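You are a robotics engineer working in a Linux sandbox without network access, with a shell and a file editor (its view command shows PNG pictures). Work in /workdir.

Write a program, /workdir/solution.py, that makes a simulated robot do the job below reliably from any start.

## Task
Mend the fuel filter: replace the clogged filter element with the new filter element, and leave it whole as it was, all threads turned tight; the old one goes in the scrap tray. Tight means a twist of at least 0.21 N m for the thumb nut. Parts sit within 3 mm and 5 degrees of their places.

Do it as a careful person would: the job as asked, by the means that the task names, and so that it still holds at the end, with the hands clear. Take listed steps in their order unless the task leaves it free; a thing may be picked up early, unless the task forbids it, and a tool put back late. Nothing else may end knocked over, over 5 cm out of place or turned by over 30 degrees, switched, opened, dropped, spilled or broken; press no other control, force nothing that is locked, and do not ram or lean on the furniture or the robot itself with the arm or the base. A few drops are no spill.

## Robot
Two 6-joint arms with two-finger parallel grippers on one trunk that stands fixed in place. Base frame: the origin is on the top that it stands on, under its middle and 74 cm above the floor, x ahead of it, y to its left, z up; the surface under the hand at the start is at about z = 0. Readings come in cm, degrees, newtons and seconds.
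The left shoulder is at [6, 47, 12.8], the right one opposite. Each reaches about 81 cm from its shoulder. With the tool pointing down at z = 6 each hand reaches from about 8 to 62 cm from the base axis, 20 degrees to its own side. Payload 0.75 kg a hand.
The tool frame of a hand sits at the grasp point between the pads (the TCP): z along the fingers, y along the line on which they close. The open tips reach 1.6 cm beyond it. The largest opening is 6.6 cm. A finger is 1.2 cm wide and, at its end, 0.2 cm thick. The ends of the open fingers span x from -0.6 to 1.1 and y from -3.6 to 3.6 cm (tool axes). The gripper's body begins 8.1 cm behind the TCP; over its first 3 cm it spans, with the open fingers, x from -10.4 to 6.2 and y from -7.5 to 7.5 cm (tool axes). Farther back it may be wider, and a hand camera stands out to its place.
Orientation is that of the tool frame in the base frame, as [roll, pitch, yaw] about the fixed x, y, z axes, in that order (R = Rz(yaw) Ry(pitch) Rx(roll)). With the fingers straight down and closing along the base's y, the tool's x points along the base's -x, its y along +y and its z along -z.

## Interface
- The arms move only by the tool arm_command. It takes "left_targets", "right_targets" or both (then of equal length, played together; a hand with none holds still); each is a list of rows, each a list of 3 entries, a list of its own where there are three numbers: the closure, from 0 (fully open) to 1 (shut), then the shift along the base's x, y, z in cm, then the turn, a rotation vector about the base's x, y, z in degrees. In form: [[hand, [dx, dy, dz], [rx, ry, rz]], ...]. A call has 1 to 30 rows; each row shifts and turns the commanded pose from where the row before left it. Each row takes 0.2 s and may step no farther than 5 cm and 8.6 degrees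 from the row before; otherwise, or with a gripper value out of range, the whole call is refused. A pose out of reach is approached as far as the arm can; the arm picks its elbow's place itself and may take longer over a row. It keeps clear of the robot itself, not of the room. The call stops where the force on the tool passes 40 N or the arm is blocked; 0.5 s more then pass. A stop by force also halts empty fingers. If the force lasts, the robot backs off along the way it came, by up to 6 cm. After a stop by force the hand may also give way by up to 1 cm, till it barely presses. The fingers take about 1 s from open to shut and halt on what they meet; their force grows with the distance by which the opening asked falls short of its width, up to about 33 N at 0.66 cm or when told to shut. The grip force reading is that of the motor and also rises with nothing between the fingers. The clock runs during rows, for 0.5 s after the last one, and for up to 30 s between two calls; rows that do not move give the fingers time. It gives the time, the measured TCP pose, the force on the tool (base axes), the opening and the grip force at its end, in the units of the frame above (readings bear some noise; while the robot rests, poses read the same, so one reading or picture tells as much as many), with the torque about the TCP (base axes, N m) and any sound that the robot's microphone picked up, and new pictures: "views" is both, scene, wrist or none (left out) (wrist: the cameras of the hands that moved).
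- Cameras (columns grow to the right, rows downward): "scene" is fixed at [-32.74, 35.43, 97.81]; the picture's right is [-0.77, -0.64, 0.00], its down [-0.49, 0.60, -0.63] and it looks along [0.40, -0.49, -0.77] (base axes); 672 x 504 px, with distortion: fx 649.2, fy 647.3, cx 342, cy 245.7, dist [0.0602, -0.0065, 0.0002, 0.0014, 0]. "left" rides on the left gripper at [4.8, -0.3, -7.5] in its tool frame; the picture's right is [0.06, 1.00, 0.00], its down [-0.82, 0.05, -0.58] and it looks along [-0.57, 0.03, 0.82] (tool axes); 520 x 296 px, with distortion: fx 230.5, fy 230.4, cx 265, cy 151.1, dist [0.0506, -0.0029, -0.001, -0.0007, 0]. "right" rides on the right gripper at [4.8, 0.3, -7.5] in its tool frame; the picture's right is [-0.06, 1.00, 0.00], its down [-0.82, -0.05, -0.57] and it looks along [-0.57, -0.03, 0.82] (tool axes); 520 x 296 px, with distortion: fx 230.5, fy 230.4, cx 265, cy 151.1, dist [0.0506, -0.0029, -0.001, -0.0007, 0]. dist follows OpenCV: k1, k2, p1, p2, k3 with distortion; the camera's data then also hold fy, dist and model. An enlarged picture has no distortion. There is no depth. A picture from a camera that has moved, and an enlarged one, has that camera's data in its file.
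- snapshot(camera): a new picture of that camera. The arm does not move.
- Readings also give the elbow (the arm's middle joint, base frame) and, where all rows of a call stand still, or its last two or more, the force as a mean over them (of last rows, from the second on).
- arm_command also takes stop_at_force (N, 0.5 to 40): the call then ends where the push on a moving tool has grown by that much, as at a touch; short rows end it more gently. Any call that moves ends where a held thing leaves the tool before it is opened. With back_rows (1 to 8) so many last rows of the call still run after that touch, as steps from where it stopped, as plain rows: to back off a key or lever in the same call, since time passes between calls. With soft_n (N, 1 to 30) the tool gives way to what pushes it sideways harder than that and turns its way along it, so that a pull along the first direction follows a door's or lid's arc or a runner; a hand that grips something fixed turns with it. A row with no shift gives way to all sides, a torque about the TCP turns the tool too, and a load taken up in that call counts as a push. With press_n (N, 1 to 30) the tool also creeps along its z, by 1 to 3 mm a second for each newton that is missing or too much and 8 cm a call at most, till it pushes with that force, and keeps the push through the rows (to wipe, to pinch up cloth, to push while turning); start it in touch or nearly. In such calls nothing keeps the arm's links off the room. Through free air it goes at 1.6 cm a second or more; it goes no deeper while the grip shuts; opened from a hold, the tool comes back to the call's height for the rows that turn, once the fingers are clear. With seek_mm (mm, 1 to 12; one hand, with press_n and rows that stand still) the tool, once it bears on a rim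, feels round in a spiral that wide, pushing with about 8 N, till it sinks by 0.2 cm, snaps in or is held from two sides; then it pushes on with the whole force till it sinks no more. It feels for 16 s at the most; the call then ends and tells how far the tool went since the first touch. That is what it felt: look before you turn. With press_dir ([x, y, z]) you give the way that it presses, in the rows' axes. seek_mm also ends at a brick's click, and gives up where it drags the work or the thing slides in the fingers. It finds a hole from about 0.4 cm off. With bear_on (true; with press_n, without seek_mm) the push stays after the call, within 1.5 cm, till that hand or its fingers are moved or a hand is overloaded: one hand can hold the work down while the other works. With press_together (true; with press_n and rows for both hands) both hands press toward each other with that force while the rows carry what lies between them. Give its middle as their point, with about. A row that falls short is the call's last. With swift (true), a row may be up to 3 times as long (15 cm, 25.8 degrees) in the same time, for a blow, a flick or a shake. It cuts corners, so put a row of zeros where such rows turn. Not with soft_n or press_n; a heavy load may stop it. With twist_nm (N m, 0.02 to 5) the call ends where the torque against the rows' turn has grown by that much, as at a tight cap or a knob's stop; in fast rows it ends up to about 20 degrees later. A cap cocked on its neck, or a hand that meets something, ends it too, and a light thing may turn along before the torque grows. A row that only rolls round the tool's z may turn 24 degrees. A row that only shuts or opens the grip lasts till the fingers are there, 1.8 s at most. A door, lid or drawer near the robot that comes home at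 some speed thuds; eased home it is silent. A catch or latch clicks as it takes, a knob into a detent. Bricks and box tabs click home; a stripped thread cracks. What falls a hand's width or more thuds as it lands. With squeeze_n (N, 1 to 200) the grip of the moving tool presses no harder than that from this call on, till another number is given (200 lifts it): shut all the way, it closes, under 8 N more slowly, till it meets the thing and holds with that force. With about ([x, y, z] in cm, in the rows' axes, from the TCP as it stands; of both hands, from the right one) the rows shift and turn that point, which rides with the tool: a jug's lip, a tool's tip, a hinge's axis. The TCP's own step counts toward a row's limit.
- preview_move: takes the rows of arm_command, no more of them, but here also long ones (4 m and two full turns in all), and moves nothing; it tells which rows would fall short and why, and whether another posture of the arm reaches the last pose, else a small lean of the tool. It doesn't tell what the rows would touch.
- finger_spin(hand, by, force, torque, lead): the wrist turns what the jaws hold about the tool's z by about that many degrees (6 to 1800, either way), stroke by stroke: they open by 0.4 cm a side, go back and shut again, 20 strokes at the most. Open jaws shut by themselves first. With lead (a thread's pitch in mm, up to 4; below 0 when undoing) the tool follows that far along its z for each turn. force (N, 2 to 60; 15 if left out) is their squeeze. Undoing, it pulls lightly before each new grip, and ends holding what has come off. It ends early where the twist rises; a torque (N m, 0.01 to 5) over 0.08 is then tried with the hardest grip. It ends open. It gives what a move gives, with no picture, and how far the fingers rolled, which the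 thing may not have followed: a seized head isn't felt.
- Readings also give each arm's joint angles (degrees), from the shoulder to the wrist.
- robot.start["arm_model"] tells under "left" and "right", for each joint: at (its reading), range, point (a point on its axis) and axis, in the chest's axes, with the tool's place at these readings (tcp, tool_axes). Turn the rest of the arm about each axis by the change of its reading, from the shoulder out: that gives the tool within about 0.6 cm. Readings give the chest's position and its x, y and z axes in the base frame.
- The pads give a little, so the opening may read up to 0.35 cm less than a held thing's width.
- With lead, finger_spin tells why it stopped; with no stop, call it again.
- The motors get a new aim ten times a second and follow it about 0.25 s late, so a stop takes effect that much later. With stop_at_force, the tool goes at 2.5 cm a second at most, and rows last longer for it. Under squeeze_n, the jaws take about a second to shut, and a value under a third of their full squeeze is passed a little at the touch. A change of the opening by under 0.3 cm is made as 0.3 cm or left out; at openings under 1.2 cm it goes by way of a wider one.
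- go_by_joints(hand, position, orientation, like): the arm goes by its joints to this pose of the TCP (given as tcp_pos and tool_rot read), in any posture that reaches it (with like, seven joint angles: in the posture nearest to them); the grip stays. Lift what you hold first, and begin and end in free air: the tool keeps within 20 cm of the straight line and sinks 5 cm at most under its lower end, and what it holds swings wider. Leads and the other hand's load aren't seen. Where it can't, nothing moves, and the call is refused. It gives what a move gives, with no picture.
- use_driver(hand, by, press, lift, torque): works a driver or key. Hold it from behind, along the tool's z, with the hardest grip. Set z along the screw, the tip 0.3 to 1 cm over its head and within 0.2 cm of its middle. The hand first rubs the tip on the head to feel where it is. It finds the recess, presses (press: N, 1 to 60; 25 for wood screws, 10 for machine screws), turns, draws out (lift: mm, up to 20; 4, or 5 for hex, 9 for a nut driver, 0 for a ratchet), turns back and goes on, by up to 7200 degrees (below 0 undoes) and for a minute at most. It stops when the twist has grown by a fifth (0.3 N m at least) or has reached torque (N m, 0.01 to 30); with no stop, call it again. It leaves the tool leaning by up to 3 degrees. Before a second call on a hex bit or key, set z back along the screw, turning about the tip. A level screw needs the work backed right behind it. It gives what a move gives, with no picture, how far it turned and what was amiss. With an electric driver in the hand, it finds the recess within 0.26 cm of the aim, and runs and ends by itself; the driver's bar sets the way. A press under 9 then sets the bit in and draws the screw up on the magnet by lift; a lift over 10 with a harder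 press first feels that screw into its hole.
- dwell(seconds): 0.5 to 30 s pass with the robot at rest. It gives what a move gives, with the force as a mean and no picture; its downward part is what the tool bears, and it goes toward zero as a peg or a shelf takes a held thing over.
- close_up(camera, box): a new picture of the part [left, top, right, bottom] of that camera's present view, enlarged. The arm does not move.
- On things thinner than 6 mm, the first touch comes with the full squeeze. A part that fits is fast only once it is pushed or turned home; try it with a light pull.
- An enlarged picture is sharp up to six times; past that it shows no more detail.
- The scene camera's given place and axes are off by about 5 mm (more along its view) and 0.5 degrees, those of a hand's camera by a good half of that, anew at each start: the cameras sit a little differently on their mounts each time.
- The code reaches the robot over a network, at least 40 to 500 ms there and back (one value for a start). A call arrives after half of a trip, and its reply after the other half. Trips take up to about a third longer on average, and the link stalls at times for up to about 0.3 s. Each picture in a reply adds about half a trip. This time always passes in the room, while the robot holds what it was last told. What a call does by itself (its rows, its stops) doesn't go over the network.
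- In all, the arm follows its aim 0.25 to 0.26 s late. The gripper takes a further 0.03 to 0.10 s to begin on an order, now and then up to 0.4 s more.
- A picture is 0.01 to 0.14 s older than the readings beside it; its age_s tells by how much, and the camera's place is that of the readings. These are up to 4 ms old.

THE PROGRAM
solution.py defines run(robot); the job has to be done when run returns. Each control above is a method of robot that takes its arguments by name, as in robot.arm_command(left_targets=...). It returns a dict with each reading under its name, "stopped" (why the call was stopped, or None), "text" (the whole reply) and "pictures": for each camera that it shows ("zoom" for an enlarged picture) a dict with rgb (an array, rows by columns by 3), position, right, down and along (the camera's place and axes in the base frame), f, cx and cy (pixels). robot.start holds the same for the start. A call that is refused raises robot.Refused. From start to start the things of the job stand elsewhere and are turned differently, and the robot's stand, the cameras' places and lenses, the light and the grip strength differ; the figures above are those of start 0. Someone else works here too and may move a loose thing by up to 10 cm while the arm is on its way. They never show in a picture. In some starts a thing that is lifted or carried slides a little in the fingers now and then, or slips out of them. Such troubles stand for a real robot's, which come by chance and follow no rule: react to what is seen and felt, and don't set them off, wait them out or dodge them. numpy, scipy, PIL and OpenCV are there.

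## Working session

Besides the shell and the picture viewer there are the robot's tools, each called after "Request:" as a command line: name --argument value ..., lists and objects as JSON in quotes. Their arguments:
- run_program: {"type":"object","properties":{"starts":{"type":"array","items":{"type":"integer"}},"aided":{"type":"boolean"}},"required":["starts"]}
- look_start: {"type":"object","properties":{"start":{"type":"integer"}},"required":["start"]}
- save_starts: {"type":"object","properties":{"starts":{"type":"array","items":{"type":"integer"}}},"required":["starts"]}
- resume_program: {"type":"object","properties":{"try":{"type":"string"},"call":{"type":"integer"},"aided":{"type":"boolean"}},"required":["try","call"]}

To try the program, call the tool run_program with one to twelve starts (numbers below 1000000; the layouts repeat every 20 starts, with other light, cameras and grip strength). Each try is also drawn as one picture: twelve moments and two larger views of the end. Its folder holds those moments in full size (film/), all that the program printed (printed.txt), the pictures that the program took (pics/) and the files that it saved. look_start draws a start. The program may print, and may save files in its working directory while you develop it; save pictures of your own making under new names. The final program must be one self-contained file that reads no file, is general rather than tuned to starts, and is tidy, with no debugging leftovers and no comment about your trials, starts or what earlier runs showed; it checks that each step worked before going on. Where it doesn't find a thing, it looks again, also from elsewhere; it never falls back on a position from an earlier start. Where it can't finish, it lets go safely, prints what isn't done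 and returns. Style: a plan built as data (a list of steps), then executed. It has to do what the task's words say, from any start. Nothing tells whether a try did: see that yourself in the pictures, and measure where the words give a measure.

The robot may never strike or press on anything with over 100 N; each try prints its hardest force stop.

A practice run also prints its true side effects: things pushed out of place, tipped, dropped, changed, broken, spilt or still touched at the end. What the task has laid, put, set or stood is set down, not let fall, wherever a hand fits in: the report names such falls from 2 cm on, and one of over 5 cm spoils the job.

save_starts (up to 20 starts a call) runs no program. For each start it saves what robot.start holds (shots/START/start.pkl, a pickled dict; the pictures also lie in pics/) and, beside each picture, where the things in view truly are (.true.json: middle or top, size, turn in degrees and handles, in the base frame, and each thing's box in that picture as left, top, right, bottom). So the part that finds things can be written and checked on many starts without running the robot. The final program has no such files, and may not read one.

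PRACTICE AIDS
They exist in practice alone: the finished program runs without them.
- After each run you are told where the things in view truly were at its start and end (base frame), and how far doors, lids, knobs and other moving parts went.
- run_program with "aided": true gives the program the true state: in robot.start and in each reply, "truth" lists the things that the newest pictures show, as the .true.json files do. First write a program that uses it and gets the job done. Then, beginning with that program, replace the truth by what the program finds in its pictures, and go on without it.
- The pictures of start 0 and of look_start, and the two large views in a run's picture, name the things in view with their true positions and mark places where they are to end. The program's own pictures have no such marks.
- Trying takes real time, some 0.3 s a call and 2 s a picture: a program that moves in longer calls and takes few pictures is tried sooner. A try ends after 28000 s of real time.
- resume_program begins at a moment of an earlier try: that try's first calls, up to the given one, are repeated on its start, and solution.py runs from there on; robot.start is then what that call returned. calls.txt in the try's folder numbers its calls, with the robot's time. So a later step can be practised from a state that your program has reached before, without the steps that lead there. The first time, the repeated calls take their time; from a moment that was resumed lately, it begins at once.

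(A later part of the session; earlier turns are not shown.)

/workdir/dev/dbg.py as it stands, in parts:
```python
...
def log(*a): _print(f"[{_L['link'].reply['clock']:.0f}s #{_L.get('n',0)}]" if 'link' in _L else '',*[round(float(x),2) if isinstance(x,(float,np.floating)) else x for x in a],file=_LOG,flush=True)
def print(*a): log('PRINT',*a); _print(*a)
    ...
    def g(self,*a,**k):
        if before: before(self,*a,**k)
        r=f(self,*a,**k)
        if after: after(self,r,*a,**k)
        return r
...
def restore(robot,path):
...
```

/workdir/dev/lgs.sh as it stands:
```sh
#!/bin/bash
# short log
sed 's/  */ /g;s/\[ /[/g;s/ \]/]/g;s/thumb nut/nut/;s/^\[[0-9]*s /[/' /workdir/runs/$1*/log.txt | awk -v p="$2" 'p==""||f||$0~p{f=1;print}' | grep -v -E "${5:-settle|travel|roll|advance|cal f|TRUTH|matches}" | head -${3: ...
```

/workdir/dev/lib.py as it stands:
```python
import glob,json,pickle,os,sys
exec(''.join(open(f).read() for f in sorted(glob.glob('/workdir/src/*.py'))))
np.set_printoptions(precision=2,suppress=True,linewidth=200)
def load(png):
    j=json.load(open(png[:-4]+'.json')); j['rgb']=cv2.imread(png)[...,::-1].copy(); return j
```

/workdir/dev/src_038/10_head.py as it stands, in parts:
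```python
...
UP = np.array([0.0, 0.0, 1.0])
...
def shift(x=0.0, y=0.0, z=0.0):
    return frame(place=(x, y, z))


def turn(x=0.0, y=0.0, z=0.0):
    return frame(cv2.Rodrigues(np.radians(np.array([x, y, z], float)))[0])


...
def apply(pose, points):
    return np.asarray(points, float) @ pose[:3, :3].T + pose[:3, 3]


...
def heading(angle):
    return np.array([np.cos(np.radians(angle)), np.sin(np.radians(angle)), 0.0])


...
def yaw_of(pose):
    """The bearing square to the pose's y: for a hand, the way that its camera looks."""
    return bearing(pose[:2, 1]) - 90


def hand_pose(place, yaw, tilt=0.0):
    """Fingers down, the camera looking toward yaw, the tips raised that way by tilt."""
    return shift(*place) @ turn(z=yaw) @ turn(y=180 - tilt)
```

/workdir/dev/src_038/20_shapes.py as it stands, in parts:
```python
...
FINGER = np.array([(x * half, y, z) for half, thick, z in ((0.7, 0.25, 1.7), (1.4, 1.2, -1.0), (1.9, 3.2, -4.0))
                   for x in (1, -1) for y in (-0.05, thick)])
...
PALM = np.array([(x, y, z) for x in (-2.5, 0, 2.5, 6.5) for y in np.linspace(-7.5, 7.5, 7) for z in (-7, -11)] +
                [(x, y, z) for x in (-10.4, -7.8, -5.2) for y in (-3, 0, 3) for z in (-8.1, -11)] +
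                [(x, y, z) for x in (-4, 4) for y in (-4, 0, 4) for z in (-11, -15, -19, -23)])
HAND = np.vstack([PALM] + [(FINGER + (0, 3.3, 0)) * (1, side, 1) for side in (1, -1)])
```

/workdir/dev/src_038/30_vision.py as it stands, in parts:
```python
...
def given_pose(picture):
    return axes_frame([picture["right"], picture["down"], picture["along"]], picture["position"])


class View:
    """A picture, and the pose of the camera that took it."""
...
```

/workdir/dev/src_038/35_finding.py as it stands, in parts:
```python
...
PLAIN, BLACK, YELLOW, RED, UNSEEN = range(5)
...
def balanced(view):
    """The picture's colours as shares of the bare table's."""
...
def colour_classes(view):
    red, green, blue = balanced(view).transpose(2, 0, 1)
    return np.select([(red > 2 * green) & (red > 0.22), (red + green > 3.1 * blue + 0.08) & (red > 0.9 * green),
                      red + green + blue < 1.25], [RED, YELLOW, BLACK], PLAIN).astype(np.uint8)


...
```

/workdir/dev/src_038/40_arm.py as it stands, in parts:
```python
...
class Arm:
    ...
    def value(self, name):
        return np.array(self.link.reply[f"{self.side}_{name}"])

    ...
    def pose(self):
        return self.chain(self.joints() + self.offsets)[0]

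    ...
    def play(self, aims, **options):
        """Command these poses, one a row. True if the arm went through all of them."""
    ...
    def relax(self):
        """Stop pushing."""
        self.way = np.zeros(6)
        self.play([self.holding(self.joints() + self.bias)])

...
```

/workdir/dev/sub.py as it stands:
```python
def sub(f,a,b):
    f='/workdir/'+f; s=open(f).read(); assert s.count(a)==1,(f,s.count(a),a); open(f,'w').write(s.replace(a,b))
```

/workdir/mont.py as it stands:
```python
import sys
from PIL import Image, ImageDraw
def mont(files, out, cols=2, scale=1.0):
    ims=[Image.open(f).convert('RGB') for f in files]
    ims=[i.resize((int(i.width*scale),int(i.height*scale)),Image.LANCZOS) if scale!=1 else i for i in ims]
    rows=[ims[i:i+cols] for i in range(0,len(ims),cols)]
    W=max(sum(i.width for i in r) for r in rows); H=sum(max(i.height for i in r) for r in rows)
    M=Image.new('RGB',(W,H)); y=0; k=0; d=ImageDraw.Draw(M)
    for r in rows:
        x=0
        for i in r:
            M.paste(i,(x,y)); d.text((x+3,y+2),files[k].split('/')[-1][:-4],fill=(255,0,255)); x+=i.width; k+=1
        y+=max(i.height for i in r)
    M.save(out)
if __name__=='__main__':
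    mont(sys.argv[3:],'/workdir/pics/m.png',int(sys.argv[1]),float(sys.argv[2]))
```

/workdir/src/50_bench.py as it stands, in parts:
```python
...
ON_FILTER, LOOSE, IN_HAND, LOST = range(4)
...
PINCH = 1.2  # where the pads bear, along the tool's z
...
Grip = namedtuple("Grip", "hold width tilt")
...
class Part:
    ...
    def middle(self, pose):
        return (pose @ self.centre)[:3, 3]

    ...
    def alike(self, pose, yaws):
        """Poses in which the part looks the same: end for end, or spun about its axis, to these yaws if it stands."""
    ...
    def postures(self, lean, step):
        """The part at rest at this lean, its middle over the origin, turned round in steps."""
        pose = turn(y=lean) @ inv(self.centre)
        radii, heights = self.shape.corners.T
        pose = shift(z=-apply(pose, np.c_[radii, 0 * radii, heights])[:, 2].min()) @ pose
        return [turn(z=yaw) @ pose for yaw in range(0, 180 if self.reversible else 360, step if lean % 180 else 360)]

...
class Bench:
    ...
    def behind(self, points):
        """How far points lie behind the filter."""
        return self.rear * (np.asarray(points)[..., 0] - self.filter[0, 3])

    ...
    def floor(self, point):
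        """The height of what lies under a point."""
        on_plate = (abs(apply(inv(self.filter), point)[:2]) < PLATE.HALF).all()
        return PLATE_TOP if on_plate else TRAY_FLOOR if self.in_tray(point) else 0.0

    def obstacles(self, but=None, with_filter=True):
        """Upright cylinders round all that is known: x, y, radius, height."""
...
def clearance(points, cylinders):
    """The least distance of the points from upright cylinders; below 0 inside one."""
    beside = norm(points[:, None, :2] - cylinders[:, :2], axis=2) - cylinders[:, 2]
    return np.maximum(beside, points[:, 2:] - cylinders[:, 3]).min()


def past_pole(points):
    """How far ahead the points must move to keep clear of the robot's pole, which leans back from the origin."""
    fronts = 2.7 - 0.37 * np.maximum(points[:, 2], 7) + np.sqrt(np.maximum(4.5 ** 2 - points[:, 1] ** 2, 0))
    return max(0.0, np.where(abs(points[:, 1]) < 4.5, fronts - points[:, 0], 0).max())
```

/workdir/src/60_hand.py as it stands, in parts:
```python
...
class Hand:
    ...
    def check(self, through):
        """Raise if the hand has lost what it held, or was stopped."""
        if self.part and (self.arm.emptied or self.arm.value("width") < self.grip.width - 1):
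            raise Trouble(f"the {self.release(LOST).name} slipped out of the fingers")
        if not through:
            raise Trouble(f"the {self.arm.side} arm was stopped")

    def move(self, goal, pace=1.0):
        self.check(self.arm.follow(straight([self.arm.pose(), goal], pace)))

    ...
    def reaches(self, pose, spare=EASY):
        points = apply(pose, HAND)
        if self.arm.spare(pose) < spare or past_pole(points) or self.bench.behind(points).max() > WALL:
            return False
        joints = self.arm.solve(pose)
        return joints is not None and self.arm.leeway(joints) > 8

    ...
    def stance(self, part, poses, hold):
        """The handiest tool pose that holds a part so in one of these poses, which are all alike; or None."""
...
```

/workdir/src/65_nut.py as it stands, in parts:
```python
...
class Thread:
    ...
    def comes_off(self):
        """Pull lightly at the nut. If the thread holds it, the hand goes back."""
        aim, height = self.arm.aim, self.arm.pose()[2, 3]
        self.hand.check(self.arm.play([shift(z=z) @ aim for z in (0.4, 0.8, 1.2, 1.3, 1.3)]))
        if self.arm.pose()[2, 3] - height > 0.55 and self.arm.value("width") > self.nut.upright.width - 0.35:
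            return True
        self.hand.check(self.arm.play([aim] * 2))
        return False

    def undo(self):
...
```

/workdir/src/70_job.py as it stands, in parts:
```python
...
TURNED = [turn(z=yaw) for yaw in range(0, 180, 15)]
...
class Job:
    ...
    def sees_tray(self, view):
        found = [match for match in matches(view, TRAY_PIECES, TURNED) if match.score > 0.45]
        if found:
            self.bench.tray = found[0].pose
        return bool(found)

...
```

```bash
cd /workdir && ls runs/050_start3019/pics/*.png | sed -n '30,54p' | xargs -n1 basename | tr '\n' ' '; cat > /tmp/c.py <<'E'
exec(open('/workdir/dev/lib.py').read())
F=sorted(glob.glob('/workdir/runs/050_start3019/pics/*.png'),key=lambda f:int(os.path.basename(f).split('_')[0]))[3:]
ims=[]
for f in (F[30],F[32],F[45]):
    p=load(f); v=View(p,given_pose(p)); c=colour_classes(v); b=balanced(v)
    pal=np.array([[200,200,200],[0,0,0],[255,255,0],[255,0,0],[0,0,255]],np.uint8)
    ims.append(np.hstack([p['rgb'],pal[c]])); print(f)
    m=(b[...,0]>1.6*b[...,1])&(b[...,0]>1.6*b[...,2])&(b[...,0]>.08); print(np.percentile(b[m][:,0],[5,25,50,75,95]),np.percentile(b[m][:,0]/b[m][:,1],[5,25,50,75,95]))
cv2.imwrite('/workdir/pics/m.png',np.vstack(ims)[...,::-1])
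E
python3 /tmp/c.py
```

```text
1004_left.png 1006_left.png 1008_left.png 1009_scene.png 1014_right.png 1016_right.png 1018_right.png 1020_right.png 1021_scene.png 1024_right.png 1028_left.png 1030_left.png 1032_left.png 1035_right.png 1036_scene.png 1038_right.png 1041_right.png 1044_right.png 1047_right.png 1049_right.png 1050_scene.png 167_zoom.png 183_zoom.png 203_zoom.png 214_zoom.png /workdir/runs/050_start3019/pics/221_right.png
[0.24 0.54 0.77 0.91 1.  ] [ 1.79  2.03  2.3   3.48 15.37]
/workdir/runs/050_start3019/pics/267_right.png
[0.17 0.45 0.61 0.72 0.86] [ 1.72  1.91  2.75  4.09 15.05]
/workdir/runs/050_start3019/pics/315_right.png
[0.16 0.41 0.6  0.69 0.82] [ 2.01  2.53  2.98  3.59 14.34]
```

View /workdir/pics/m.png

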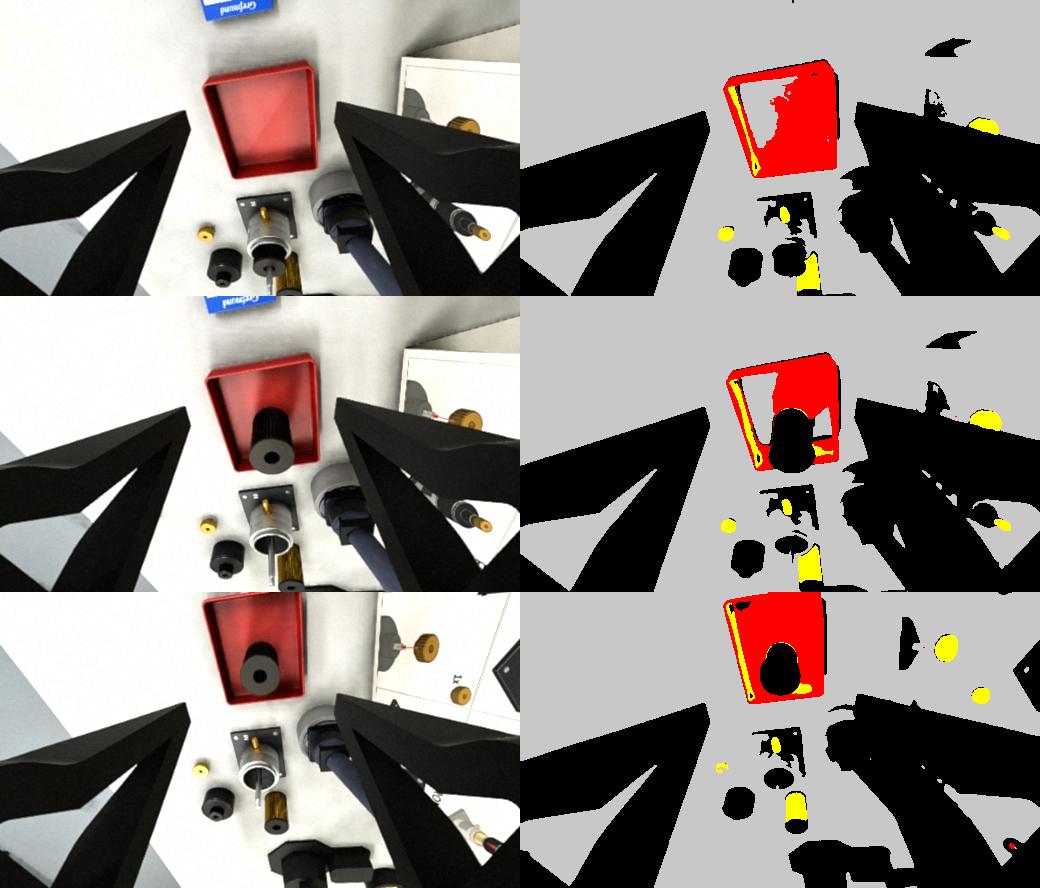

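```bash
cd /workdir && (timeout 500 python3 dev/tfind.py $(seq 0 19) > /tmp/old_a.txt & timeout 500 python3 dev/tfind.py $(seq 20 39) > /tmp/old_b.txt; wait) && python3 - <<'E'
exec(open('dev/sub.py').read())
sub('src/35_finding.py','''    return np.select([(red > 2 * green) & (red > 0.22), (red + green > 3.1 * blue + 0.08) & (red > 0.9 * green),
                      red + green + blue < 1.25], [RED, YELLOW, BLACK], PLAIN).astype(np.uint8)
''','''    reddish = (red > 1.3 * green + 0.08) & (red - green > 2.5 * (green - blue))
    yellowish = (red + green > 3.1 * blue + 0.08) & (red > 0.9 * green)
    return np.select([reddish, yellowish, red + green + blue < 1.25], [RED, YELLOW, BLACK], PLAIN).astype(np.uint8)
''')
E
(timeout 500 python3 dev/tfind.py $(seq 0 19) > /tmp/new_a.txt & timeout 500 python3 dev/tfind.py $(seq 20 39) > /tmp/new_b.txt; wait); python3 /tmp/c.py >/dev/null; python3 - <<'E'
import re,numpy as np
def rd(t): return [l.split('|')[1:] for f in 'ab' for l in open(f'/tmp/{t}_{f}.txt')]
O,N=rd('old'),rd('new')
for k,name in enumerate(('filter','new','tray')):
    def sc(R): return np.array([[ (float(a[:4]) if a[0]=='0' else 0, float(b) if b[0]=='0' else 0) for a,b in re.findall(r' ([0-9.()\-]+)/([0-9.\-]{4})',r[k])] for r in R])
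    o,n=sc(O),sc(N); d=n-o
    print(name,'true change min/max',d[...,0].min().round(2),d[...,0].max().round(2),'false old/new max',o[...,1].max(),n[...,1].max())
    if k==2: print(' '.join(f'{a:.2f}>{b:.2f}' for a,b in zip(o[:,0,0],n[:,0,0])))
E
```

```text
filter true change min/max -0.01 0.01 false old/new max 0.49 0.49
new true change min/max 0.0 0.0 false old/new max 0.57 0.57
tray true change min/max 0.0 0.06 false old/new max 0.55 0.57
0.85>0.89 0.89>0.93 0.81>0.84 0.86>0.90 0.85>0.89 0.87>0.91 0.83>0.86 0.86>0.89 0.82>0.84 0.83>0.86 0.80>0.83 0.86>0.90 0.78>0.82 0.85>0.88 0.69>0.72 0.69>0.71 0.85>0.88 0.88>0.91 0.85>0.88 0.83>0.87 0.92>0.95 0.84>0.88 0.89>0.92 0.82>0.86 0.85>0.88 0.85>0.90 0.81>0.85 0.92>0.95 0.70>0.74 0.84>0.87 0.84>0.86 0.74>0.76 0.84>0.87 0.87>0.92 0.75>0.76 0.86>0.88 0.86>0.90 0.85>0.89 0.85>0.88 0.00>0.00
```

View /workdir/pics/m.png

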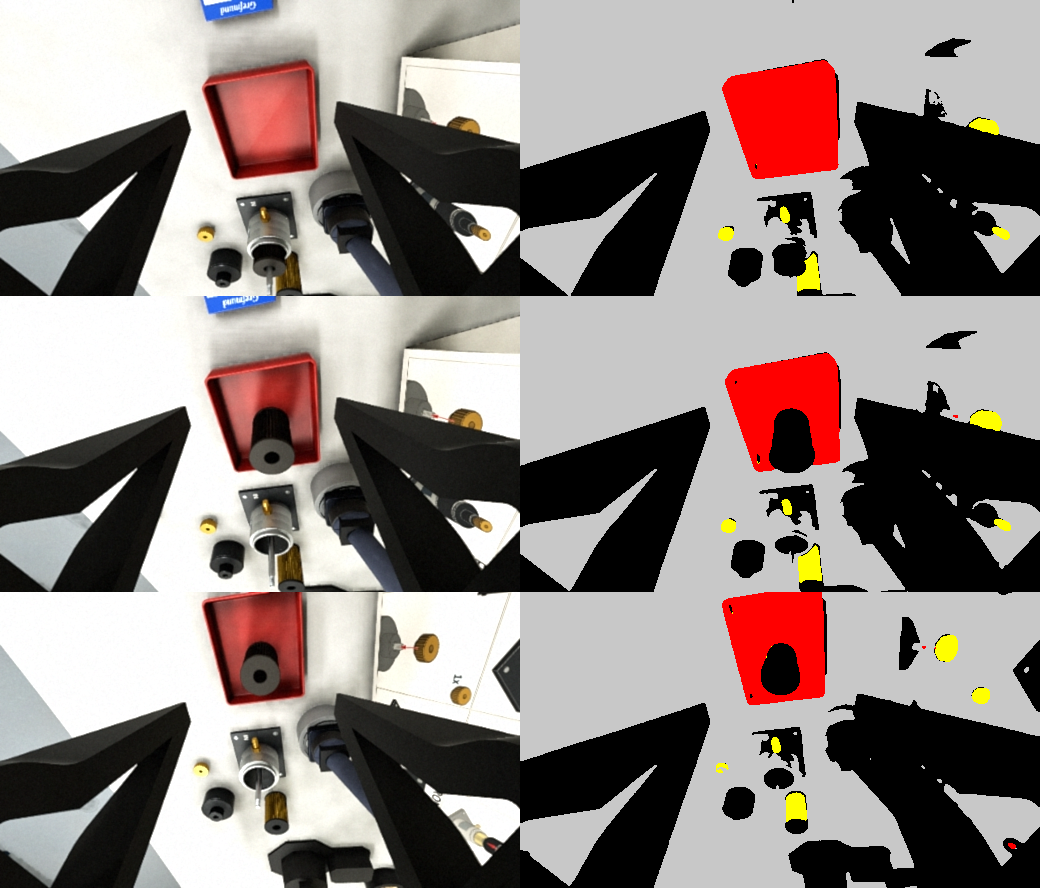

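```bash
cd /workdir && python3 - <<'E'
exec(open('dev/sub.py').read())
sub('src/70_job.py','TRAY_PIECES, TURNED) if match.score > 0.45]','TRAY_PIECES, TURNED) if match.score > 0.38]')
E
dev/lgs.sh 050_start3039 "start the nut" 75 210 "travel|cal f|matches|judge"
```

```text
[#431] ===== start the nut on its thread
[#431] next move nut left grip tilt 0 w 3.1 to [13.09 5.56 14.8] lean 0 to 0 goal cpu 1.2
[#435] measure nut 2.5 True (0.77, [0.01, -0.08, -0.2, 0.26, -0.02, 0.0]) [26.93 6.07 0.8] lean 0 to 0 true [26.0, 6.4, 0.9] tilt 0 yaw 105.0
[#436] settle [-0.04 0.01 0.01 0.01 0.06 -0.03] F [0.9 0.1 1.6]
[#437] measure nut 0.8 True (0.78, [0.0, 0.07, 0.16, 0.64, 0.29, 0.0]) [26.93 6.13 0.96] lean 0 to 0 true [26.0, 6.4, 0.9] tilt 0 yaw 105.0
[#444] advance -> None n 7 end [-0.1 -0.04 0.06] Fz [1, 2, 1, 0, 2, 1, 1] Fxy [-0.9 -0.9]
[#445] measure nut 0.6 True (0.76, [0.01, -0.06, 0.02, 0.04, 0.27, 0.0]) [26.94 6.07 0.98] lean 0 to 0 true [26.0, 6.4, 0.9] tilt 0 yaw 105.0
[#449] settle [-0.02 0.03 -0.11 -0.14 -0.04 -0.23] F [0.9 -2.6 -0.6]
[#450] closed nut 3.1 31.8
[#452] STOPPED arm_command stopped in row 12 (left hand): the held thing left the tool; the commanded pose is now the measured one
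[#452] SOUND heard thud
[#453] released nut 3 [21.16 5.2 13.64] lean 0 to 95
[#453] PRINT start the nut on its thread: the thumb nut slipped out of the fingers
[#455] TRUTH moved nut [26. 6.4 0.9] -> [21.6 5.6 0.9] tilt 0
[#464] inspected nut [22.2 5.4 1.61] True [22.3 5.37 0.9] lean 0 to 15 true [21.6, 5.6, 0.9] tilt 0 yaw 173.0
[#464] next move nut left grip tilt -20 w 3.1 to [34.5 12. 0.9] lean 0 to 0 STOP cpu 13.0
[#468] measure nut 2.5 True (0.8, [0.21, -0.05, -0.08, -0.08, -0.57, 0.01]) [22.51 5.32 0.82] lean 0 to 15 true [21.6, 5.6, 0.9] tilt 0 yaw 173.0
[#470] settle [0.03 0.01 -0.09 0.1 -0. 0.15] F [1.3 -0.4 0.9]
[#471] measure nut 0.8 True (0.74, [0.03, -0.0, 0.04, -0.11, -0.29, 0.01]) [22.54 5.32 0.86] lean 0 to 15 true [21.6, 5.6, 0.9] tilt 0 yaw 173.0
[#479] advance -> None n 8 end [-0.04 -0. 0.06] Fz [1, 1, 1, 2, 1, 1, 2, 1] Fxy [0.6 0.4]
[#480] measure nut 0.6 True (0.81, [0.03, 0.02, 0.15, 0.01, -0.08, 0.0]) [22.56 5.33 1.01] lean 0 to 15 true [21.6, 5.6, 0.9] tilt 0 yaw 173.0
[#485] settle [0.03 -0.01 -0.01 -0.01 -0.16 0.32] F [2.1 -0.4 -1.5]
[#486] closed nut 3.11 31.7
[#490] hold nut [0.9, 0.74, 0.67] d [-0.03 -0. 0.07 -0.04 -1.53 -0.01] [34.87 12.18 3.87] lean 2 to 148 true [34.0, 12.4, 3.8] tilt 0 yaw 130.0
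[#495] settle [0.08 -0.05 0.04 -0.4 -0.09 -0.16] F [0.6 -0.7 0.4]
[#501] advance -> 0.14 n 6 end [-0.09 -0.03 0.14] Fz [0, 0, -1, 0, 1, 12] Fxy [-3.3 0.]
[#503] released nut 1 [34.44 12.03 1.1] lean 0 to -87
[#506] TRUTH moved nut [34. 12.4 3.8] -> [33.4 12.3 0.9] tilt 0
[#510] inspected nut [34.44 12.03 0.9] True [34.33 12.02 0.9] lean 1 to -129 true [33.4, 12.3, 0.9] tilt 0 yaw 130.0
[#510] next move nut left grip tilt 0 w 3.1 to [13.09 5.56 14.8] lean 0 to 0 goal cpu 0.9
[#514] measure nut 2.5 True (0.75, [0.12, -0.05, -0.11, -0.32, -0.14, -0.05]) [34.45 11.97 0.79] lean 1 to -129 true [33.4, 12.3, 0.9] tilt 0 yaw 130.0
[#517] settle [0.06 -0.02 -0.21 -0.1 0.16 0.45] F [-1.2 1.4 -0.7]
[#518] measure nut 0.8 True (0.77, [-0.04, 0.03, 0.19, -0.1, 0.2, 0.02]) [34.4 12. 0.98] lean 1 to -129 true [33.4, 12.3, 0.9] tilt 0 yaw 130.0
[#524] advance -> None n 6 end [0.09 -0.03 0.] Fz [0, 0, 0, 0, 0, 1] Fxy [0.5 -0.9]
[#525] measure nut 0.6 True (0.83, [0.0, 0.06, 0.08, -0.19, 0.6, 0.06]) [34.4 12.07 1.06] lean 1 to -129 true [33.4, 12.3, 0.9] tilt 0 yaw 130.0
[#530] settle [-0.08 0.1 -0.15 0.34 0.2 0.06] F [-0.6 1.2 -0.4]
[#531] closed nut 3.11 31.6
[#535] hold nut [0.8, 0.62, 0.55] d [-0.44 0. 0.03 -0.01 -0.84 0.] [13.68 5.24 16.43] lean 0 to -168 true [12.8, 5.2, 16.7] tilt 1 yaw -113.0
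[#540] settle [0.01 0.04 -0.18 0.38 0.08 0.2] F [-0.2 -0.6 0.]
[#540] PRINT start the nut on its thread: the thumb nut sits askew in the fingers
[#540] next move nut left grip tilt None w 3.1 to [22.5 24. 0.9] lean 0 to 0 STOP cpu 5.7
[#543] hold nut [0.9, 0.9, 0.88] d [-0.41 -0.01 -0. -0.18 -2.42 0.] [22.73 23.99 4.3] lean 1 to 143 true [21.7, 24.4, 4.5] tilt 1 yaw 126.0
[#544] settle [0.01 -0.02 -0.06 0.14 -0.03 -0.03] F [0.7 -0.4 0.8]
[#550] advance -> -0.14 n 6 end [0.07 -0.01 -0.14] Fz [1, 0, 0, 0, 0, 12] Fxy [-1.3 3.2]
[#552] released nut 1 [22.56 23.97 0.76] lean 0 to 136
[#555] TRUTH moved nut [21.7 24.4 4.5] -> [21.5 24.4 0.9] tilt 0
[#559] inspected nut [22.56 23.97 0.9] True [22.36 24.01 0.9] lean 1 to -131 true [21.5, 24.4, 0.9] tilt 0 yaw 127.0
[#559] next move nut left grip tilt 0 w 3.1 to [13.09 5.56 14.8] lean 0 to 0 goal cpu 0.5
[#563] measure nut 2.5 True (0.75, [0.09, 0.08, -0.17, -0.16, 0.22, 0.01]) [22.46 24.09 0.73] lean 1 to -131 true [21.5, 24.4, 0.9] tilt 0 yaw 127.0
[#564] settle [0.02 -0.05 -0.07 0.05 -0.26 -0.2] F [-0.1 1.1 0.9]
[#565] measure nut 0.8 True (0.81, [0.03, 0.04, 0.18, 0.07, 0.45, 0.09]) [22.48 24.13 0.91] lean 1 to -131 true [21.5, 24.4, 0.9] tilt 0 yaw 127.0
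[#572] advance -> None n 7 end [-0.01 0.06 0.04] Fz [0, 2, 1, 1, 2, 1, 1] Fxy [-0.3 -0.4]
[#573] measure nut 0.6 True (0.87, [-0.01, 0.02, 0.1, 0.04, 0.89, 0.15]) [22.47 24.15 1.01] lean 1 to -131 true [21.5, 24.4, 0.9] tilt 0 yaw 127.0
[#573] settle [-0.01 0.05 -0.06 -0.18 -0.17 -0.17] F [-0.3 -0.4 1.3]
[#574] closed nut 3.11 31.6
[#578] hold nut [0.75, 0.51, 0.54] d [-0.2 -0.01 -0.09 0.11 0.57 -0.] [13.84 5. 16.85] lean 1 to 37 true [13.0, 5.1, 16.9] tilt 1 yaw -113.0
[#583] settle [-0.07 0.06 -0.09 0.25 0.13 -0.03] F [0.5 -1.1 -1.2]
[#586] settle [-0.02 -0.01 -0.05 -0.06 -0.05 -0.04] F [0.6 -0.5 0.1]
[#588] advance -> 0.3 n 2 end [0.02 0.01 0.3] Fz [0, 6] Fxy [0.6 1.7]
[#590] hold nut [0.83, 0.84, 0.54] d [-0.36 0. 0.13 0.03 -1.04 -0.] [13.77 4.82 15.9] lean 2 to -113 true [12.9, 4.7, 16.2] tilt 2 yaw -113.0
[#595] settle [0.11 -0.05 0.12 -0.21 -0.22 -0.02] F [1.2 -4.3 -0.3]
[#598] advance -> 0.22 n 3 end [0.11 0.04 0.22] Fz [0, 1, 9] Fxy [0.9 2.2]
[#599] roll 290 j6 -145 [13.13 4.47 15.97] lean [-1.19 -1.25] F [-1.5 2.3 8.3] Mz 0.08 w 3.11
[#601] comes off False 15.96
[#601] ===== turn the nut tight
[#604] settle [0.04 -0.03 0.29 0.08 0.08 0.23] F [-0.9 0.5 -1.3]
[#606] PRINT turn the nut tight: the fingers did not close on the thumb nut as they should
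[#608] TRUTH moved nut [12.9 4.7 16.2] -> [3.4 -4.9 1.5] tilt 90
[#617] inspected nut [4.2 -5.7 1.61] True [3.27 -4.15 1.61] lean 91 to -107 true [3.4, -4.9, 1.5] tilt 90 yaw 164.0
[#621] tray [9.6 -15.3 0.] 90.0 [[10.0, -16.0, 0.4], 90.0]
[#621] PRINT turn the nut tight: no hand can move the thumb nut
[#621] PRINT turn the nut tight: no hand can move the thumb nut
[#621] PRINT turn the nut tight: no hand can move the thumb nut
[#621] PRINT turn the nut tight: no hand can move the thumb nut
[#621] PRINT turn the nut tight: no hand can move the thumb nut
```

```bash
cd /workdir && python3 - <<'E'
import glob,re
for d in sorted(glob.glob('runs/045*')+glob.glob('runs/047*')+glob.glob('runs/049*')+glob.glob('runs/050*')):
    L=open(d+'/log.txt').read().split('\n')
    for i,l in enumerate(L):
        if 'roll 290' in l and any('comes off' in x for x in L[i+1:i+2]):
            j=max(k for k in range(i) if 'hold thumb' in L[k] and (k==0 or 'travel' in L[k-1]))
            adv=[re.search(r'-> (\S+)',x)[1] for x in L[j:i] if 'advance' in x]
            h=[x for x in L[j:i] if 'hold thumb' in x][0]; nums=lambda s:[float(x) for x in re.findall(r'-?\d+\.\d*',s)]
            hd=nums(h.split(' d ')[1].split(']')[0]); est=nums(h.split(' d ')[1].split(']')[1]); tr=nums(h.split('true')[1])[:3]
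            side=L[j-1].split()[3]
            cal=[x for x in L[:i] if 'calibrated '+side in x][-1]; c=nums(cal.split(side)[1]); 
            e=[round((tr[k]-c[4+k])-(est[k]-c[k]),2) for k in (0,1)] if len(c)>5 and len(tr)==3 else None
            r=nums(l.split('j6')[1]); nx=[x for x in L[i+2:] if 'roll 290' in x][:1]
            print(d[5:].replace('start',''),side[0],'hold',hd[0],hd[2],'err',e,round(tr[2]-est[2],2) if e else '','adv',*adv,'z',r[2],'Fz',r[7],'pull',round(nums(L[i+1].split('off')[1])[0]-r[2],2),L[i+1].split()[-2])
E
```

```text
045_19 l hold -0.28 -0.28 err [0.0, -0.04] -0.14 adv 0.13 z 15.26 Fz 3.6 pull 0.0 False
045_211 l hold 0.01 0.07 err [0.01, -0.16] -0.01 adv 0.01 z 15.5 Fz 7.5 pull -0.01 False
045_213 r hold -0.08 0.08 err [0.01, 0.1] -0.18 adv 0.05 z 15.54 Fz 0.1 pull 0.02 False
045_216 r hold -0.01 -0.04 err [0.01, -0.01] -0.17 adv 0.06 z 15.53 Fz 4.6 pull 0.0 False
045_219 l hold 0.31 0.26 err [0.02, 0.0] -0.19 adv 0.06 z 15.86 Fz 8.0 pull 0.0 False
045_226 l hold -0.02 0.13 err [0.01, -0.08] 0.05 adv -0.04 z 15.55 Fz 2.7 pull 0.01 False
045_228 r hold 0.0 -0.11 err [-0.01, 0.07] -0.11 adv 0.04 z 15.41 Fz 10.1 pull 0.0 False
045_231 l hold -0.09 -0.25 err [0.02, -0.08] -0.03 adv 0.23 z 15.46 Fz 2.5 pull 0.0 False
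045_39 l hold -0.02 0.04 err [-0.08, -0.18] 0.08 adv 0.39 0.01 z 15.36 Fz 10.3 pull 0.01 False
045_40 r hold 0.06 0.06 err [-0.03, 0.1] -0.1 adv 0.06 z 15.56 Fz 5.6 pull 0.0 False
045_79 l hold -0.22 -0.31 err [-0.02, -0.07] -0.14 adv 0.11 z 15.19 Fz 4.0 pull 0.01 False
047_2006 l hold 0.05 -0.33 err [-0.01, -0.06] -0.12 adv 0.02 z 15.2 Fz 4.4 pull -0.01 False
049_3000 r hold -0.06 -0.11 err [-0.01, 0.05] -0.04 adv 0.56 -0.01 z 15.35 Fz 7.9 pull 0.0 False
049_3001 l hold 0.09 -0.01 err [-0.05, -0.03] -0.13 adv 0.1 z 15.6 Fz 0.0 pull 0.0 False
049_3002 l hold 0.26 -0.26 err [0.06, -0.03] -0.18 adv 0.1 z 15.33 Fz 0.6 pull -0.01 False
049_3003 r hold -0.02 -0.08 err [0.08, 0.02] -0.08 adv 0.04 z 15.37 Fz 7.4 pull -0.01 False
049_3004 l hold 0.14 0.05 err [0.09, -0.06] -0.11 adv 0.01 z 15.56 Fz 4.6 pull 0.0 False
049_3005 r hold 0.04 -0.22 err [-0.04, 0.07] -0.09 adv 0.05 z 15.28 Fz 4.6 pull 0.01 False
049_3006 l hold 0.01 -0.28 err [-0.01, -0.07] -0.09 adv 0.07 z 15.25 Fz 6.5 pull 0.0 False
049_3007 r hold -0.02 -0.09 err [0.04, -0.02] -0.16 adv 0.1 z 15.49 Fz 2.0 pull 0.0 False
049_3008 r hold 0.13 0.13 err [-0.03, 0.08] -0.11 adv 0.01 z 15.59 Fz 7.9 pull 0.01 False
049_3009 r hold -0.03 -0.18 err [-0.03, 0.05] -0.17 adv 0.14 z 15.37 Fz 6.0 pull 0.0 False
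049_3010 l hold 0.34 0.09 err [0.01, -0.14] 0.06 adv -0.11 z 15.48 Fz 6.2 pull 0.01 False
049_3011 l hold 0.1 -0.05 err [-0.06, 0.0] -0.17 adv 0.09 z 15.5 Fz 1.5 pull -0.01 False
050_3012 l hold 0.16 -0.43 err [0.06, -0.06] -0.15 adv 0.1 z 15.14 Fz 4.5 pull 0.01 False
050_3013 r hold -0.06 -0.04 err [0.09, 0.15] 0.07 adv -0.11 z 15.39 Fz 8.5 pull 0.0 False
050_3014 r hold 0.02 0.02 err [0.03, 0.0] -0.21 adv 0.13 z 15.59 Fz 6.0 pull 0.01 False
050_3015 r hold 0.08 -0.05 err [0.07, 0.02] -0.12 adv 0.03 z 15.4 Fz 9.1 pull 0.0 False
050_3016 r hold -0.15 -0.04 err [0.05, 0.04] -0.09 adv -0.02 z 15.39 Fz 3.4 pull 0.0 False
050_3017 r hold 0.03 -0.16 err [-0.03, 0.05] -0.18 adv 0.09 z 15.4 Fz 5.6 pull 0.0 False
050_3018 r hold -0.12 -0.09 err [0.1, 0.09] -0.03 adv -0.03 z 15.36 Fz 3.3 pull 0.01 False
050_3031 l hold 0.07 -0.36 err [-0.02, -0.06] -0.08 adv 0.07 z 15.13 Fz 11.3 pull -0.02 False
050_3033 r hold -0.16 -0.03 err [0.01, 0.08] -0.09 adv 0.02 z 15.4 Fz 8.9 pull 0.0 False
050_3036 r hold -0.03 -0.06 err [0.0, 0.07] -0.05 adv 0.01 z 15.46 Fz 4.6 pull 0.01 False
050_3039 l hold -0.2 -0.09 err [-0.12, -0.15] 0.05 adv 0.3 0.22 z 15.97 Fz 8.3 pull -0.01 False
```

```bash
cd /workdir && python3 - <<'E'
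exec(open('dev/sub.py').read())
sub('src/65_nut.py','''        """Pull lightly at the nut. If the thread holds it, the hand goes back."""
        aim, height = self.arm.aim, self.arm.pose()[2, 3]
        self.hand.check(self.arm.play([shift(z=z) @ aim for z in (0.4, 0.8, 1.2, 1.3, 1.3)]))
        if self.arm.pose()[2, 3] - height > 0.55 and self.arm.value("width") > self.nut.upright.width - 0.35:
            return True
        self.hand.check(self.arm.play([aim] * 2))
        return False
''','''        """Pull lightly at the nut. If the thread holds it, the hand stops pulling."""
        start = self.arm.pose()
        self.hand.move(shift(z=0.9) @ start, 0.2)
        if self.arm.pose()[2, 3] - start[2, 3] > 0.45 and self.arm.value("width") > self.nut.upright.width - 0.35:
            return True
        self.arm.relax()
        return False
''')
E
ls runs/050_start3039 runs/045_start241 | grep -E "state|inspect|:" | tr '\n' ' '; cat dev/feas.py; dev/lgs.sh 045_start241 "slipped" 30 200 "travel|cal f|matches|settle|advance|no hand"
```

```text
runs/045_start241: inspect_384.pkl inspect_420.pkl inspect_45.pkl state_0.pkl state_133.pkl state_152.pkl state_16.pkl state_189.pkl state_23.pkl state_235.pkl state_25.pkl state_315.pkl state_370.pkl state_420.pkl state_45.pkl runs/050_start3039: inspect_176.pkl inspect_256.pkl inspect_464.pkl inspect_51.pkl inspect_510.pkl inspect_559.pkl inspect_617.pkl state_0.pkl state_134.pkl state_154.pkl state_16.pkl state_205.pkl state_23.pkl state_308.pkl state_379.pkl state_41.pkl state_431.pkl state_51.pkl state_601.pkl state_621.pkl # feas.py state.pkl key lean [n] : where a first grip exists
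import glob,json,pickle,os,sys,time
os.chdir('/tmp'); exec(''.join(open(f).read() for f in sorted(glob.glob('/workdir/src/*.py'))+['/workdir/dev/dbg.py'])); os.chdir('/workdir'); print=_print
class Rb: start={}; Refused=Exception
def cases(job,key,leans,n,seed=0):
    rng=np.random.default_rng(seed); b=job.bench; p=b.parts[key]; p.state=LOST; F=b.filter[:3,3]; ob=b.obstacles(); out=[]
    while len(out)<n:
        spot=F+(-4,0,0)+rng.normal(0,14,3)*(1,1,0); l=leans[rng.integers(len(leans))]
        pose=shift(*spot[:2],b.floor(spot))@turn(z=rng.uniform(0,360))@p.postures(l,360)[0]
        pts=apply(pose,np.vstack([Lathe.spun(c,np.arange(12)*np.pi/6) for c in p.shape.corners]))
        if clearance(pts,ob)<0.05 or spot[0]<F[0]-27 or spot[0]>F[0]+15 or len({b.floor(x) for x in pts})>1: continue
        out.append((spot,l,pose))
    return out
if __name__=='__main__':
  for path in sys.argv[2:]:
    job=restore(Rb,path); b=job.bench; line=path.split('/')[1]
    for key,leans in (('nut',[90]),('cover',[90]),('new',[90])):
        p=b.parts[key]; st=p.state,p.pose; R=[]
        for spot,l,pose in cases(job,key,leans,int(sys.argv[1])):
            p.state,p.pose=LOOSE,pose
            R.append(min([s.effort for h in job.hands for A in [h.alike(p,pose)] for g in p.grips for s in [h.stance(p,A,g.hold)] if s],default=np.inf))
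        p.state,p.pose=st; R=np.array(R); line+=f' | {key}{leans[0]:.0f} {np.isinf(R).mean():.2f} {((R>15)&~np.isinf(R)).mean():.2f}'
    print(line,flush=True)
[#411] PRINT start the nut on its thread: the thumb nut slipped out of the fingers
[#413] TRUTH moved nut [12.5 -1.9 0.9] -> [2.4 6.1 1.7] tilt 141
[#413] TRUTH moved ball bearing [3.4 9. 0.7] -> [3.3 9.3 0.7] tilt 0
[#420] judge [1.94 6.17 1.61] lean 89 to 79 score 0.42 [0.24, 0.57, 0.31]
[#420] judge [2.08 6.25 0.9] lean 0 to -40 score 0.41 [0.36, 0.42, 0.42]
[#420] judge [2.33 6.81 1.61] lean 90 to -125 score 0.41 [0.35, 0.46, 0.36]
[#420] inspected nut [2.4 5.7 1.61] True [1.94 6.17 1.61] lean 89 to 79 true [2.4, 6.1, 1.7] tilt 141 yaw 32.0
[#420] ===== set down what the hands hold
[#420] ===== take the hands away
[#424] PRINT Not done: start the nut on its thread; turn the thumb nut tight; see that the scrap tray is in its place
```

```bash
cd /workdir && cat > /tmp/g.py <<'E'
exec(open('/workdir/dev/feas.py').read().split("if __name__")[0])
def makeshift(part):
    pose=part.alike(part.pose,[0])[0]
    return [Grip(inv(hand_pose(part.middle(pose),yaw,tilt)@shift(z=-PINCH))@pose,2.5,(yaw,tilt)) for yaw in range(0,360,15) for tilt in (0,20,40,60)]
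for path in ('runs/050_start3039/state_621.pkl','runs/045_start241/state_420.pkl'):
    job=restore(Rb,path); b=job.bench; p=b.parts['nut']; print(path,p.state,p.middle(p.pose),b.fixtures)
    R=[(round(s.effort,1),h.arm.side,g.tilt,round(yaw_of(s.pose)),round(clearance(apply(s.pose,HAND),b.obstacles(p)),2)) for h in job.hands for A in [h.alike(p,p.pose)[:1]] for g in makeshift(p) for s in [h.stance(p,A,g.hold)] if s]
    print(sorted(R)[:6])
    G=[(round(clearance(apply(t,HAND),b.obstacles(p)),2),round(past_pole(apply(t,HAND)),1),g.tilt,[h.reaches(t) for h in job.hands]) for g in makeshift(p) for t in [p.alike(p.pose,[0])[0]@inv(g.hold)]]
    print(sorted(G,reverse=True)[:8])
E
python3 /tmp/g.py 2>&1 | sed 's/np.float64//g'
```

```text
runs/050_start3039/state_621.pkl 1 [ 3.27 -4.15  1.61] [(0.0, 0.0, 4.5, 8.0), ((6.019399879812003), (46.97879906002402), 8.0, 14.0), ((6.000599880188004), (-47.02119905997603), 8.0, 14.0)]
[]
[((0.17), (4.7), (120, 20), [False, False]), ((-0.14), (5.3), (135, 20), [False, False]), ((-0.25), (9.2), (135, 0), [False, False]), ((-0.25), (7.2), (315, 0), [False, False]), ((-0.31), (3.2), (105, 20), [False, False]), ((-0.34), (9.4), (300, 0), [False, False]), ((-0.34), (6.3), (120, 0), [False, False]), ((-1.13), (4.4), (150, 20), [False, False])]
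runs/045_start241/state_420.pkl 1 [1.94 6.17 1.61] [(0.0, 0.0, 4.5, 8.0), ((5.981199521504058), (46.99239623980845), 8.0, 14.0), ((6.018799518496058), (-47.00759624019245), 8.0, 14.0)]
[((11.8), 'left', (240, 40), -120, (1.26)), ((17.1), 'left', (225, 40), -135, (0.39))]
[((1.91), 0.0, (255, 60), [False, False]), ((1.87), (4.7), (255, 20), [False, False]), ((1.85), 0.0, (255, 40), [False, False]), ((1.33), 0.0, (240, 60), [np.True_, False]), ((1.29), (5.6), (240, 20), [False, False]), ((1.26), 0.0, (240, 40), [np.True_, False]), ((1.05), 0.0, (270, 60), [False, False]), ((1.0), (3.1), (270, 20), [False, False])]
```

```bash
cd /workdir && ls runs/050_start3039/pics/*.png | xargs -n1 basename | sort -n | tail -8 | tr '\n' ' '; python3 mont.py 2 1.2 $(ls runs/050_start3039/pics/*.png | sort -t/ -k4 -n | tail -5 | head -4)
```

```text
641_zoom.png 660_left.png 662_scene.png 665_zoom.png 667_zoom.png 669_zoom.png 671_right.png 673_right.png 
```

View /workdir/pics/m.png

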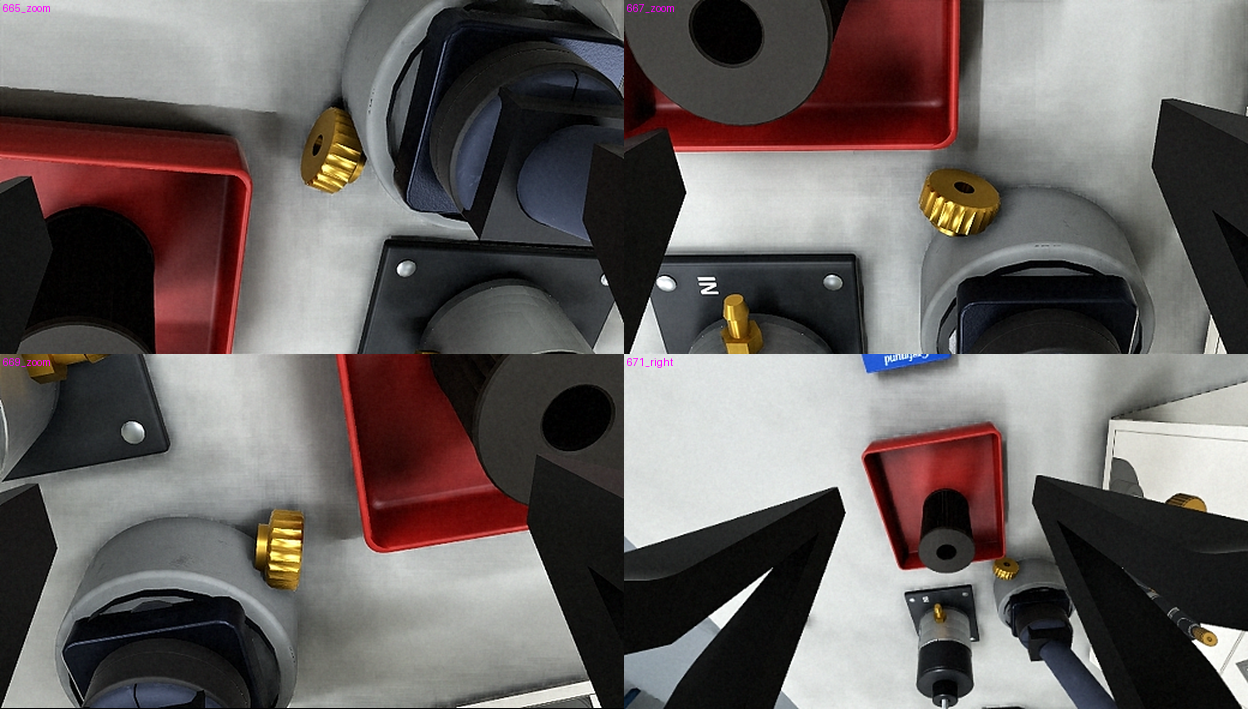

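```bash
cd /workdir && grep -h -E "inspected thumb nut.*True" runs/0{33,34,35,36,37,38,45,47,49,50}*/log.txt | sed -E 's/.*tilt ([0-9]+).*/\1/' | grep -E '^[0-9]+$' | awk '{a[int(($1+10)/45)*45]++} END{for(k in a) printf "%s:%d ",k,a[k]; print ""}'; cat > /tmp/g2.py <<'E'
exec(open('/workdir/dev/feas.py').read().split("if __name__")[0])
def makeshift(part):
    pose=part.alike(part.pose,[0])[0]
    return [Grip(inv(hand_pose(part.middle(pose),yaw,tilt)@shift(z=-PINCH))@pose,2.5,(yaw,tilt)) for yaw in range(0,360,15) for tilt in (0,15,30,40,50,60)]
def bulk(w): return np.vstack([PALM] + [(FINGER + (0, w/2, 0)) * (1, side, 1) for side in (1, -1)])
def rolled(job,n):
    rng=np.random.default_rng(1); b=job.bench; p=b.parts['nut']; p.state=LOST; ob=b.obstacles(); out=[]
    while len(out)<n:
        x=b.filter[:3,3]+rng.normal(0,8,3)*(1,1,0); a=rng.uniform(0,360); k=0
        free=lambda x: clearance(np.array([x+(0,0,1.6)]),ob)>1.45 and all(b.floor(x+1.3*heading(t))==0 for t in range(0,360,45))
        if not free(x): continue
        for k in range(int(rng.uniform(3,25)/.2)):
            if not free(x+.2*heading(a)): break
            x=x+.2*heading(a)
        if -12<b.behind(x)<14 or 1: out.append(shift(*x)@turn(z=a+90+rng.normal(0,25))@p.postures(90,360)[0])
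    return out
def ok(job,grips,one):
    p=job.bench.parts['nut']
    return any(h.stance(p,A[:1] if one else A,g.hold) for h in job.hands for A in [h.alike(p,p.pose)] for g in grips)
for path in sys.argv[1:]:
    job=restore(Rb,path); b=job.bench; p=b.parts['nut']; R=[]; own=[p.pose] if 'state_621' in path else []
    for pose in own+rolled(job,120):
        if b.behind(pose[:3,3])>14 or b.behind(pose[:3,3])<-27: continue
        p.state,p.pose=LOOSE,pose; r=[]
        for w,mk in ((6.6,0),(6.6,1),(4.8,1)):
            HAND=bulk(w); r.append(bool(r and r[-1]) or ok(job,makeshift(p) if mk else p.grips,mk))
        R.append(r)
    print(path,len(R),1-np.mean(R,0),R[0] if own else '',flush=True)
E
s(){ ls runs/$1/state_* | sort -t_ -k3 -n | tail -5 | head -1; }; (timeout 550 python3 /tmp/g2.py runs/050_start3039/state_621.pkl $(s 049_start3001) & timeout 550 python3 /tmp/g2.py $(s 049_start3000) $(s 049_start3003) $(s 049_start3005); wait)
```

```text
0:36 90:28 135:1 180:3 
runs/050_start3039/state_621.pkl 98 [0.14 0.13 0.12] [False, False, False]
runs/049_start3001/state_294.pkl 104 [0.04 0.   0.  ] 
runs/049_start3000/state_284.pkl 101 [0.32 0.25 0.15] 
runs/049_start3003/state_284.pkl 99 [0.05 0.01 0.01] 
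runs/049_start3005/state_277.pkl 95 [0.06 0.04 0.03] 
```

```bash
cd /workdir && cat > /tmp/g3.py <<'E'
exec(open('/tmp/g2.py').read().split("for path in sys")[0])
path=sys.argv[1]
job=restore(Rb,path); b=job.bench; p=b.parts['nut']; S=12; im=np.full((60*S,60*S,3),255,np.uint8)
px=lambda x:(int((30-(x[1]-b.filter[1,3]))*S),int((25-(x[0]-b.filter[0,3]))*S))
p.state=LOST
for x,y,r,h in b.obstacles(): cv2.circle(im,px((x,y)),int(r*S),(120,120,120),1)
for pose in rolled(job,220):
    if b.behind(pose[:3,3])>14 or b.behind(pose[:3,3])<-27: continue
    p.state,p.pose=LOOSE,pose; r=[]
    for w,mk in ((6.6,0),(6.6,1),(4.8,1)):
        HAND=bulk(w); r.append(bool(r and r[-1]) or ok(job,makeshift(p) if mk else p.grips,mk))
    m=p.middle(pose); cv2.line(im,px(m-.8*pose[:3,1]*0-1.2*np.cross(pose[:3,2],UP)),px(m+1.2*np.cross(pose[:3,2],UP)),[(0,0,255),(0,160,255),(255,0,0),(0,180,0)][sum(r)],2)
cv2.imwrite(sys.argv[2],im)
E
(timeout 550 python3 /tmp/g3.py runs/050_start3039/state_621.pkl /tmp/a.png & timeout 550 python3 /tmp/g3.py runs/049_start3000/state_284.pkl /tmp/b.png; wait); python3 mont.py 2 0.8 /tmp/a.png /tmp/b.png
```

```text
(no output)
```

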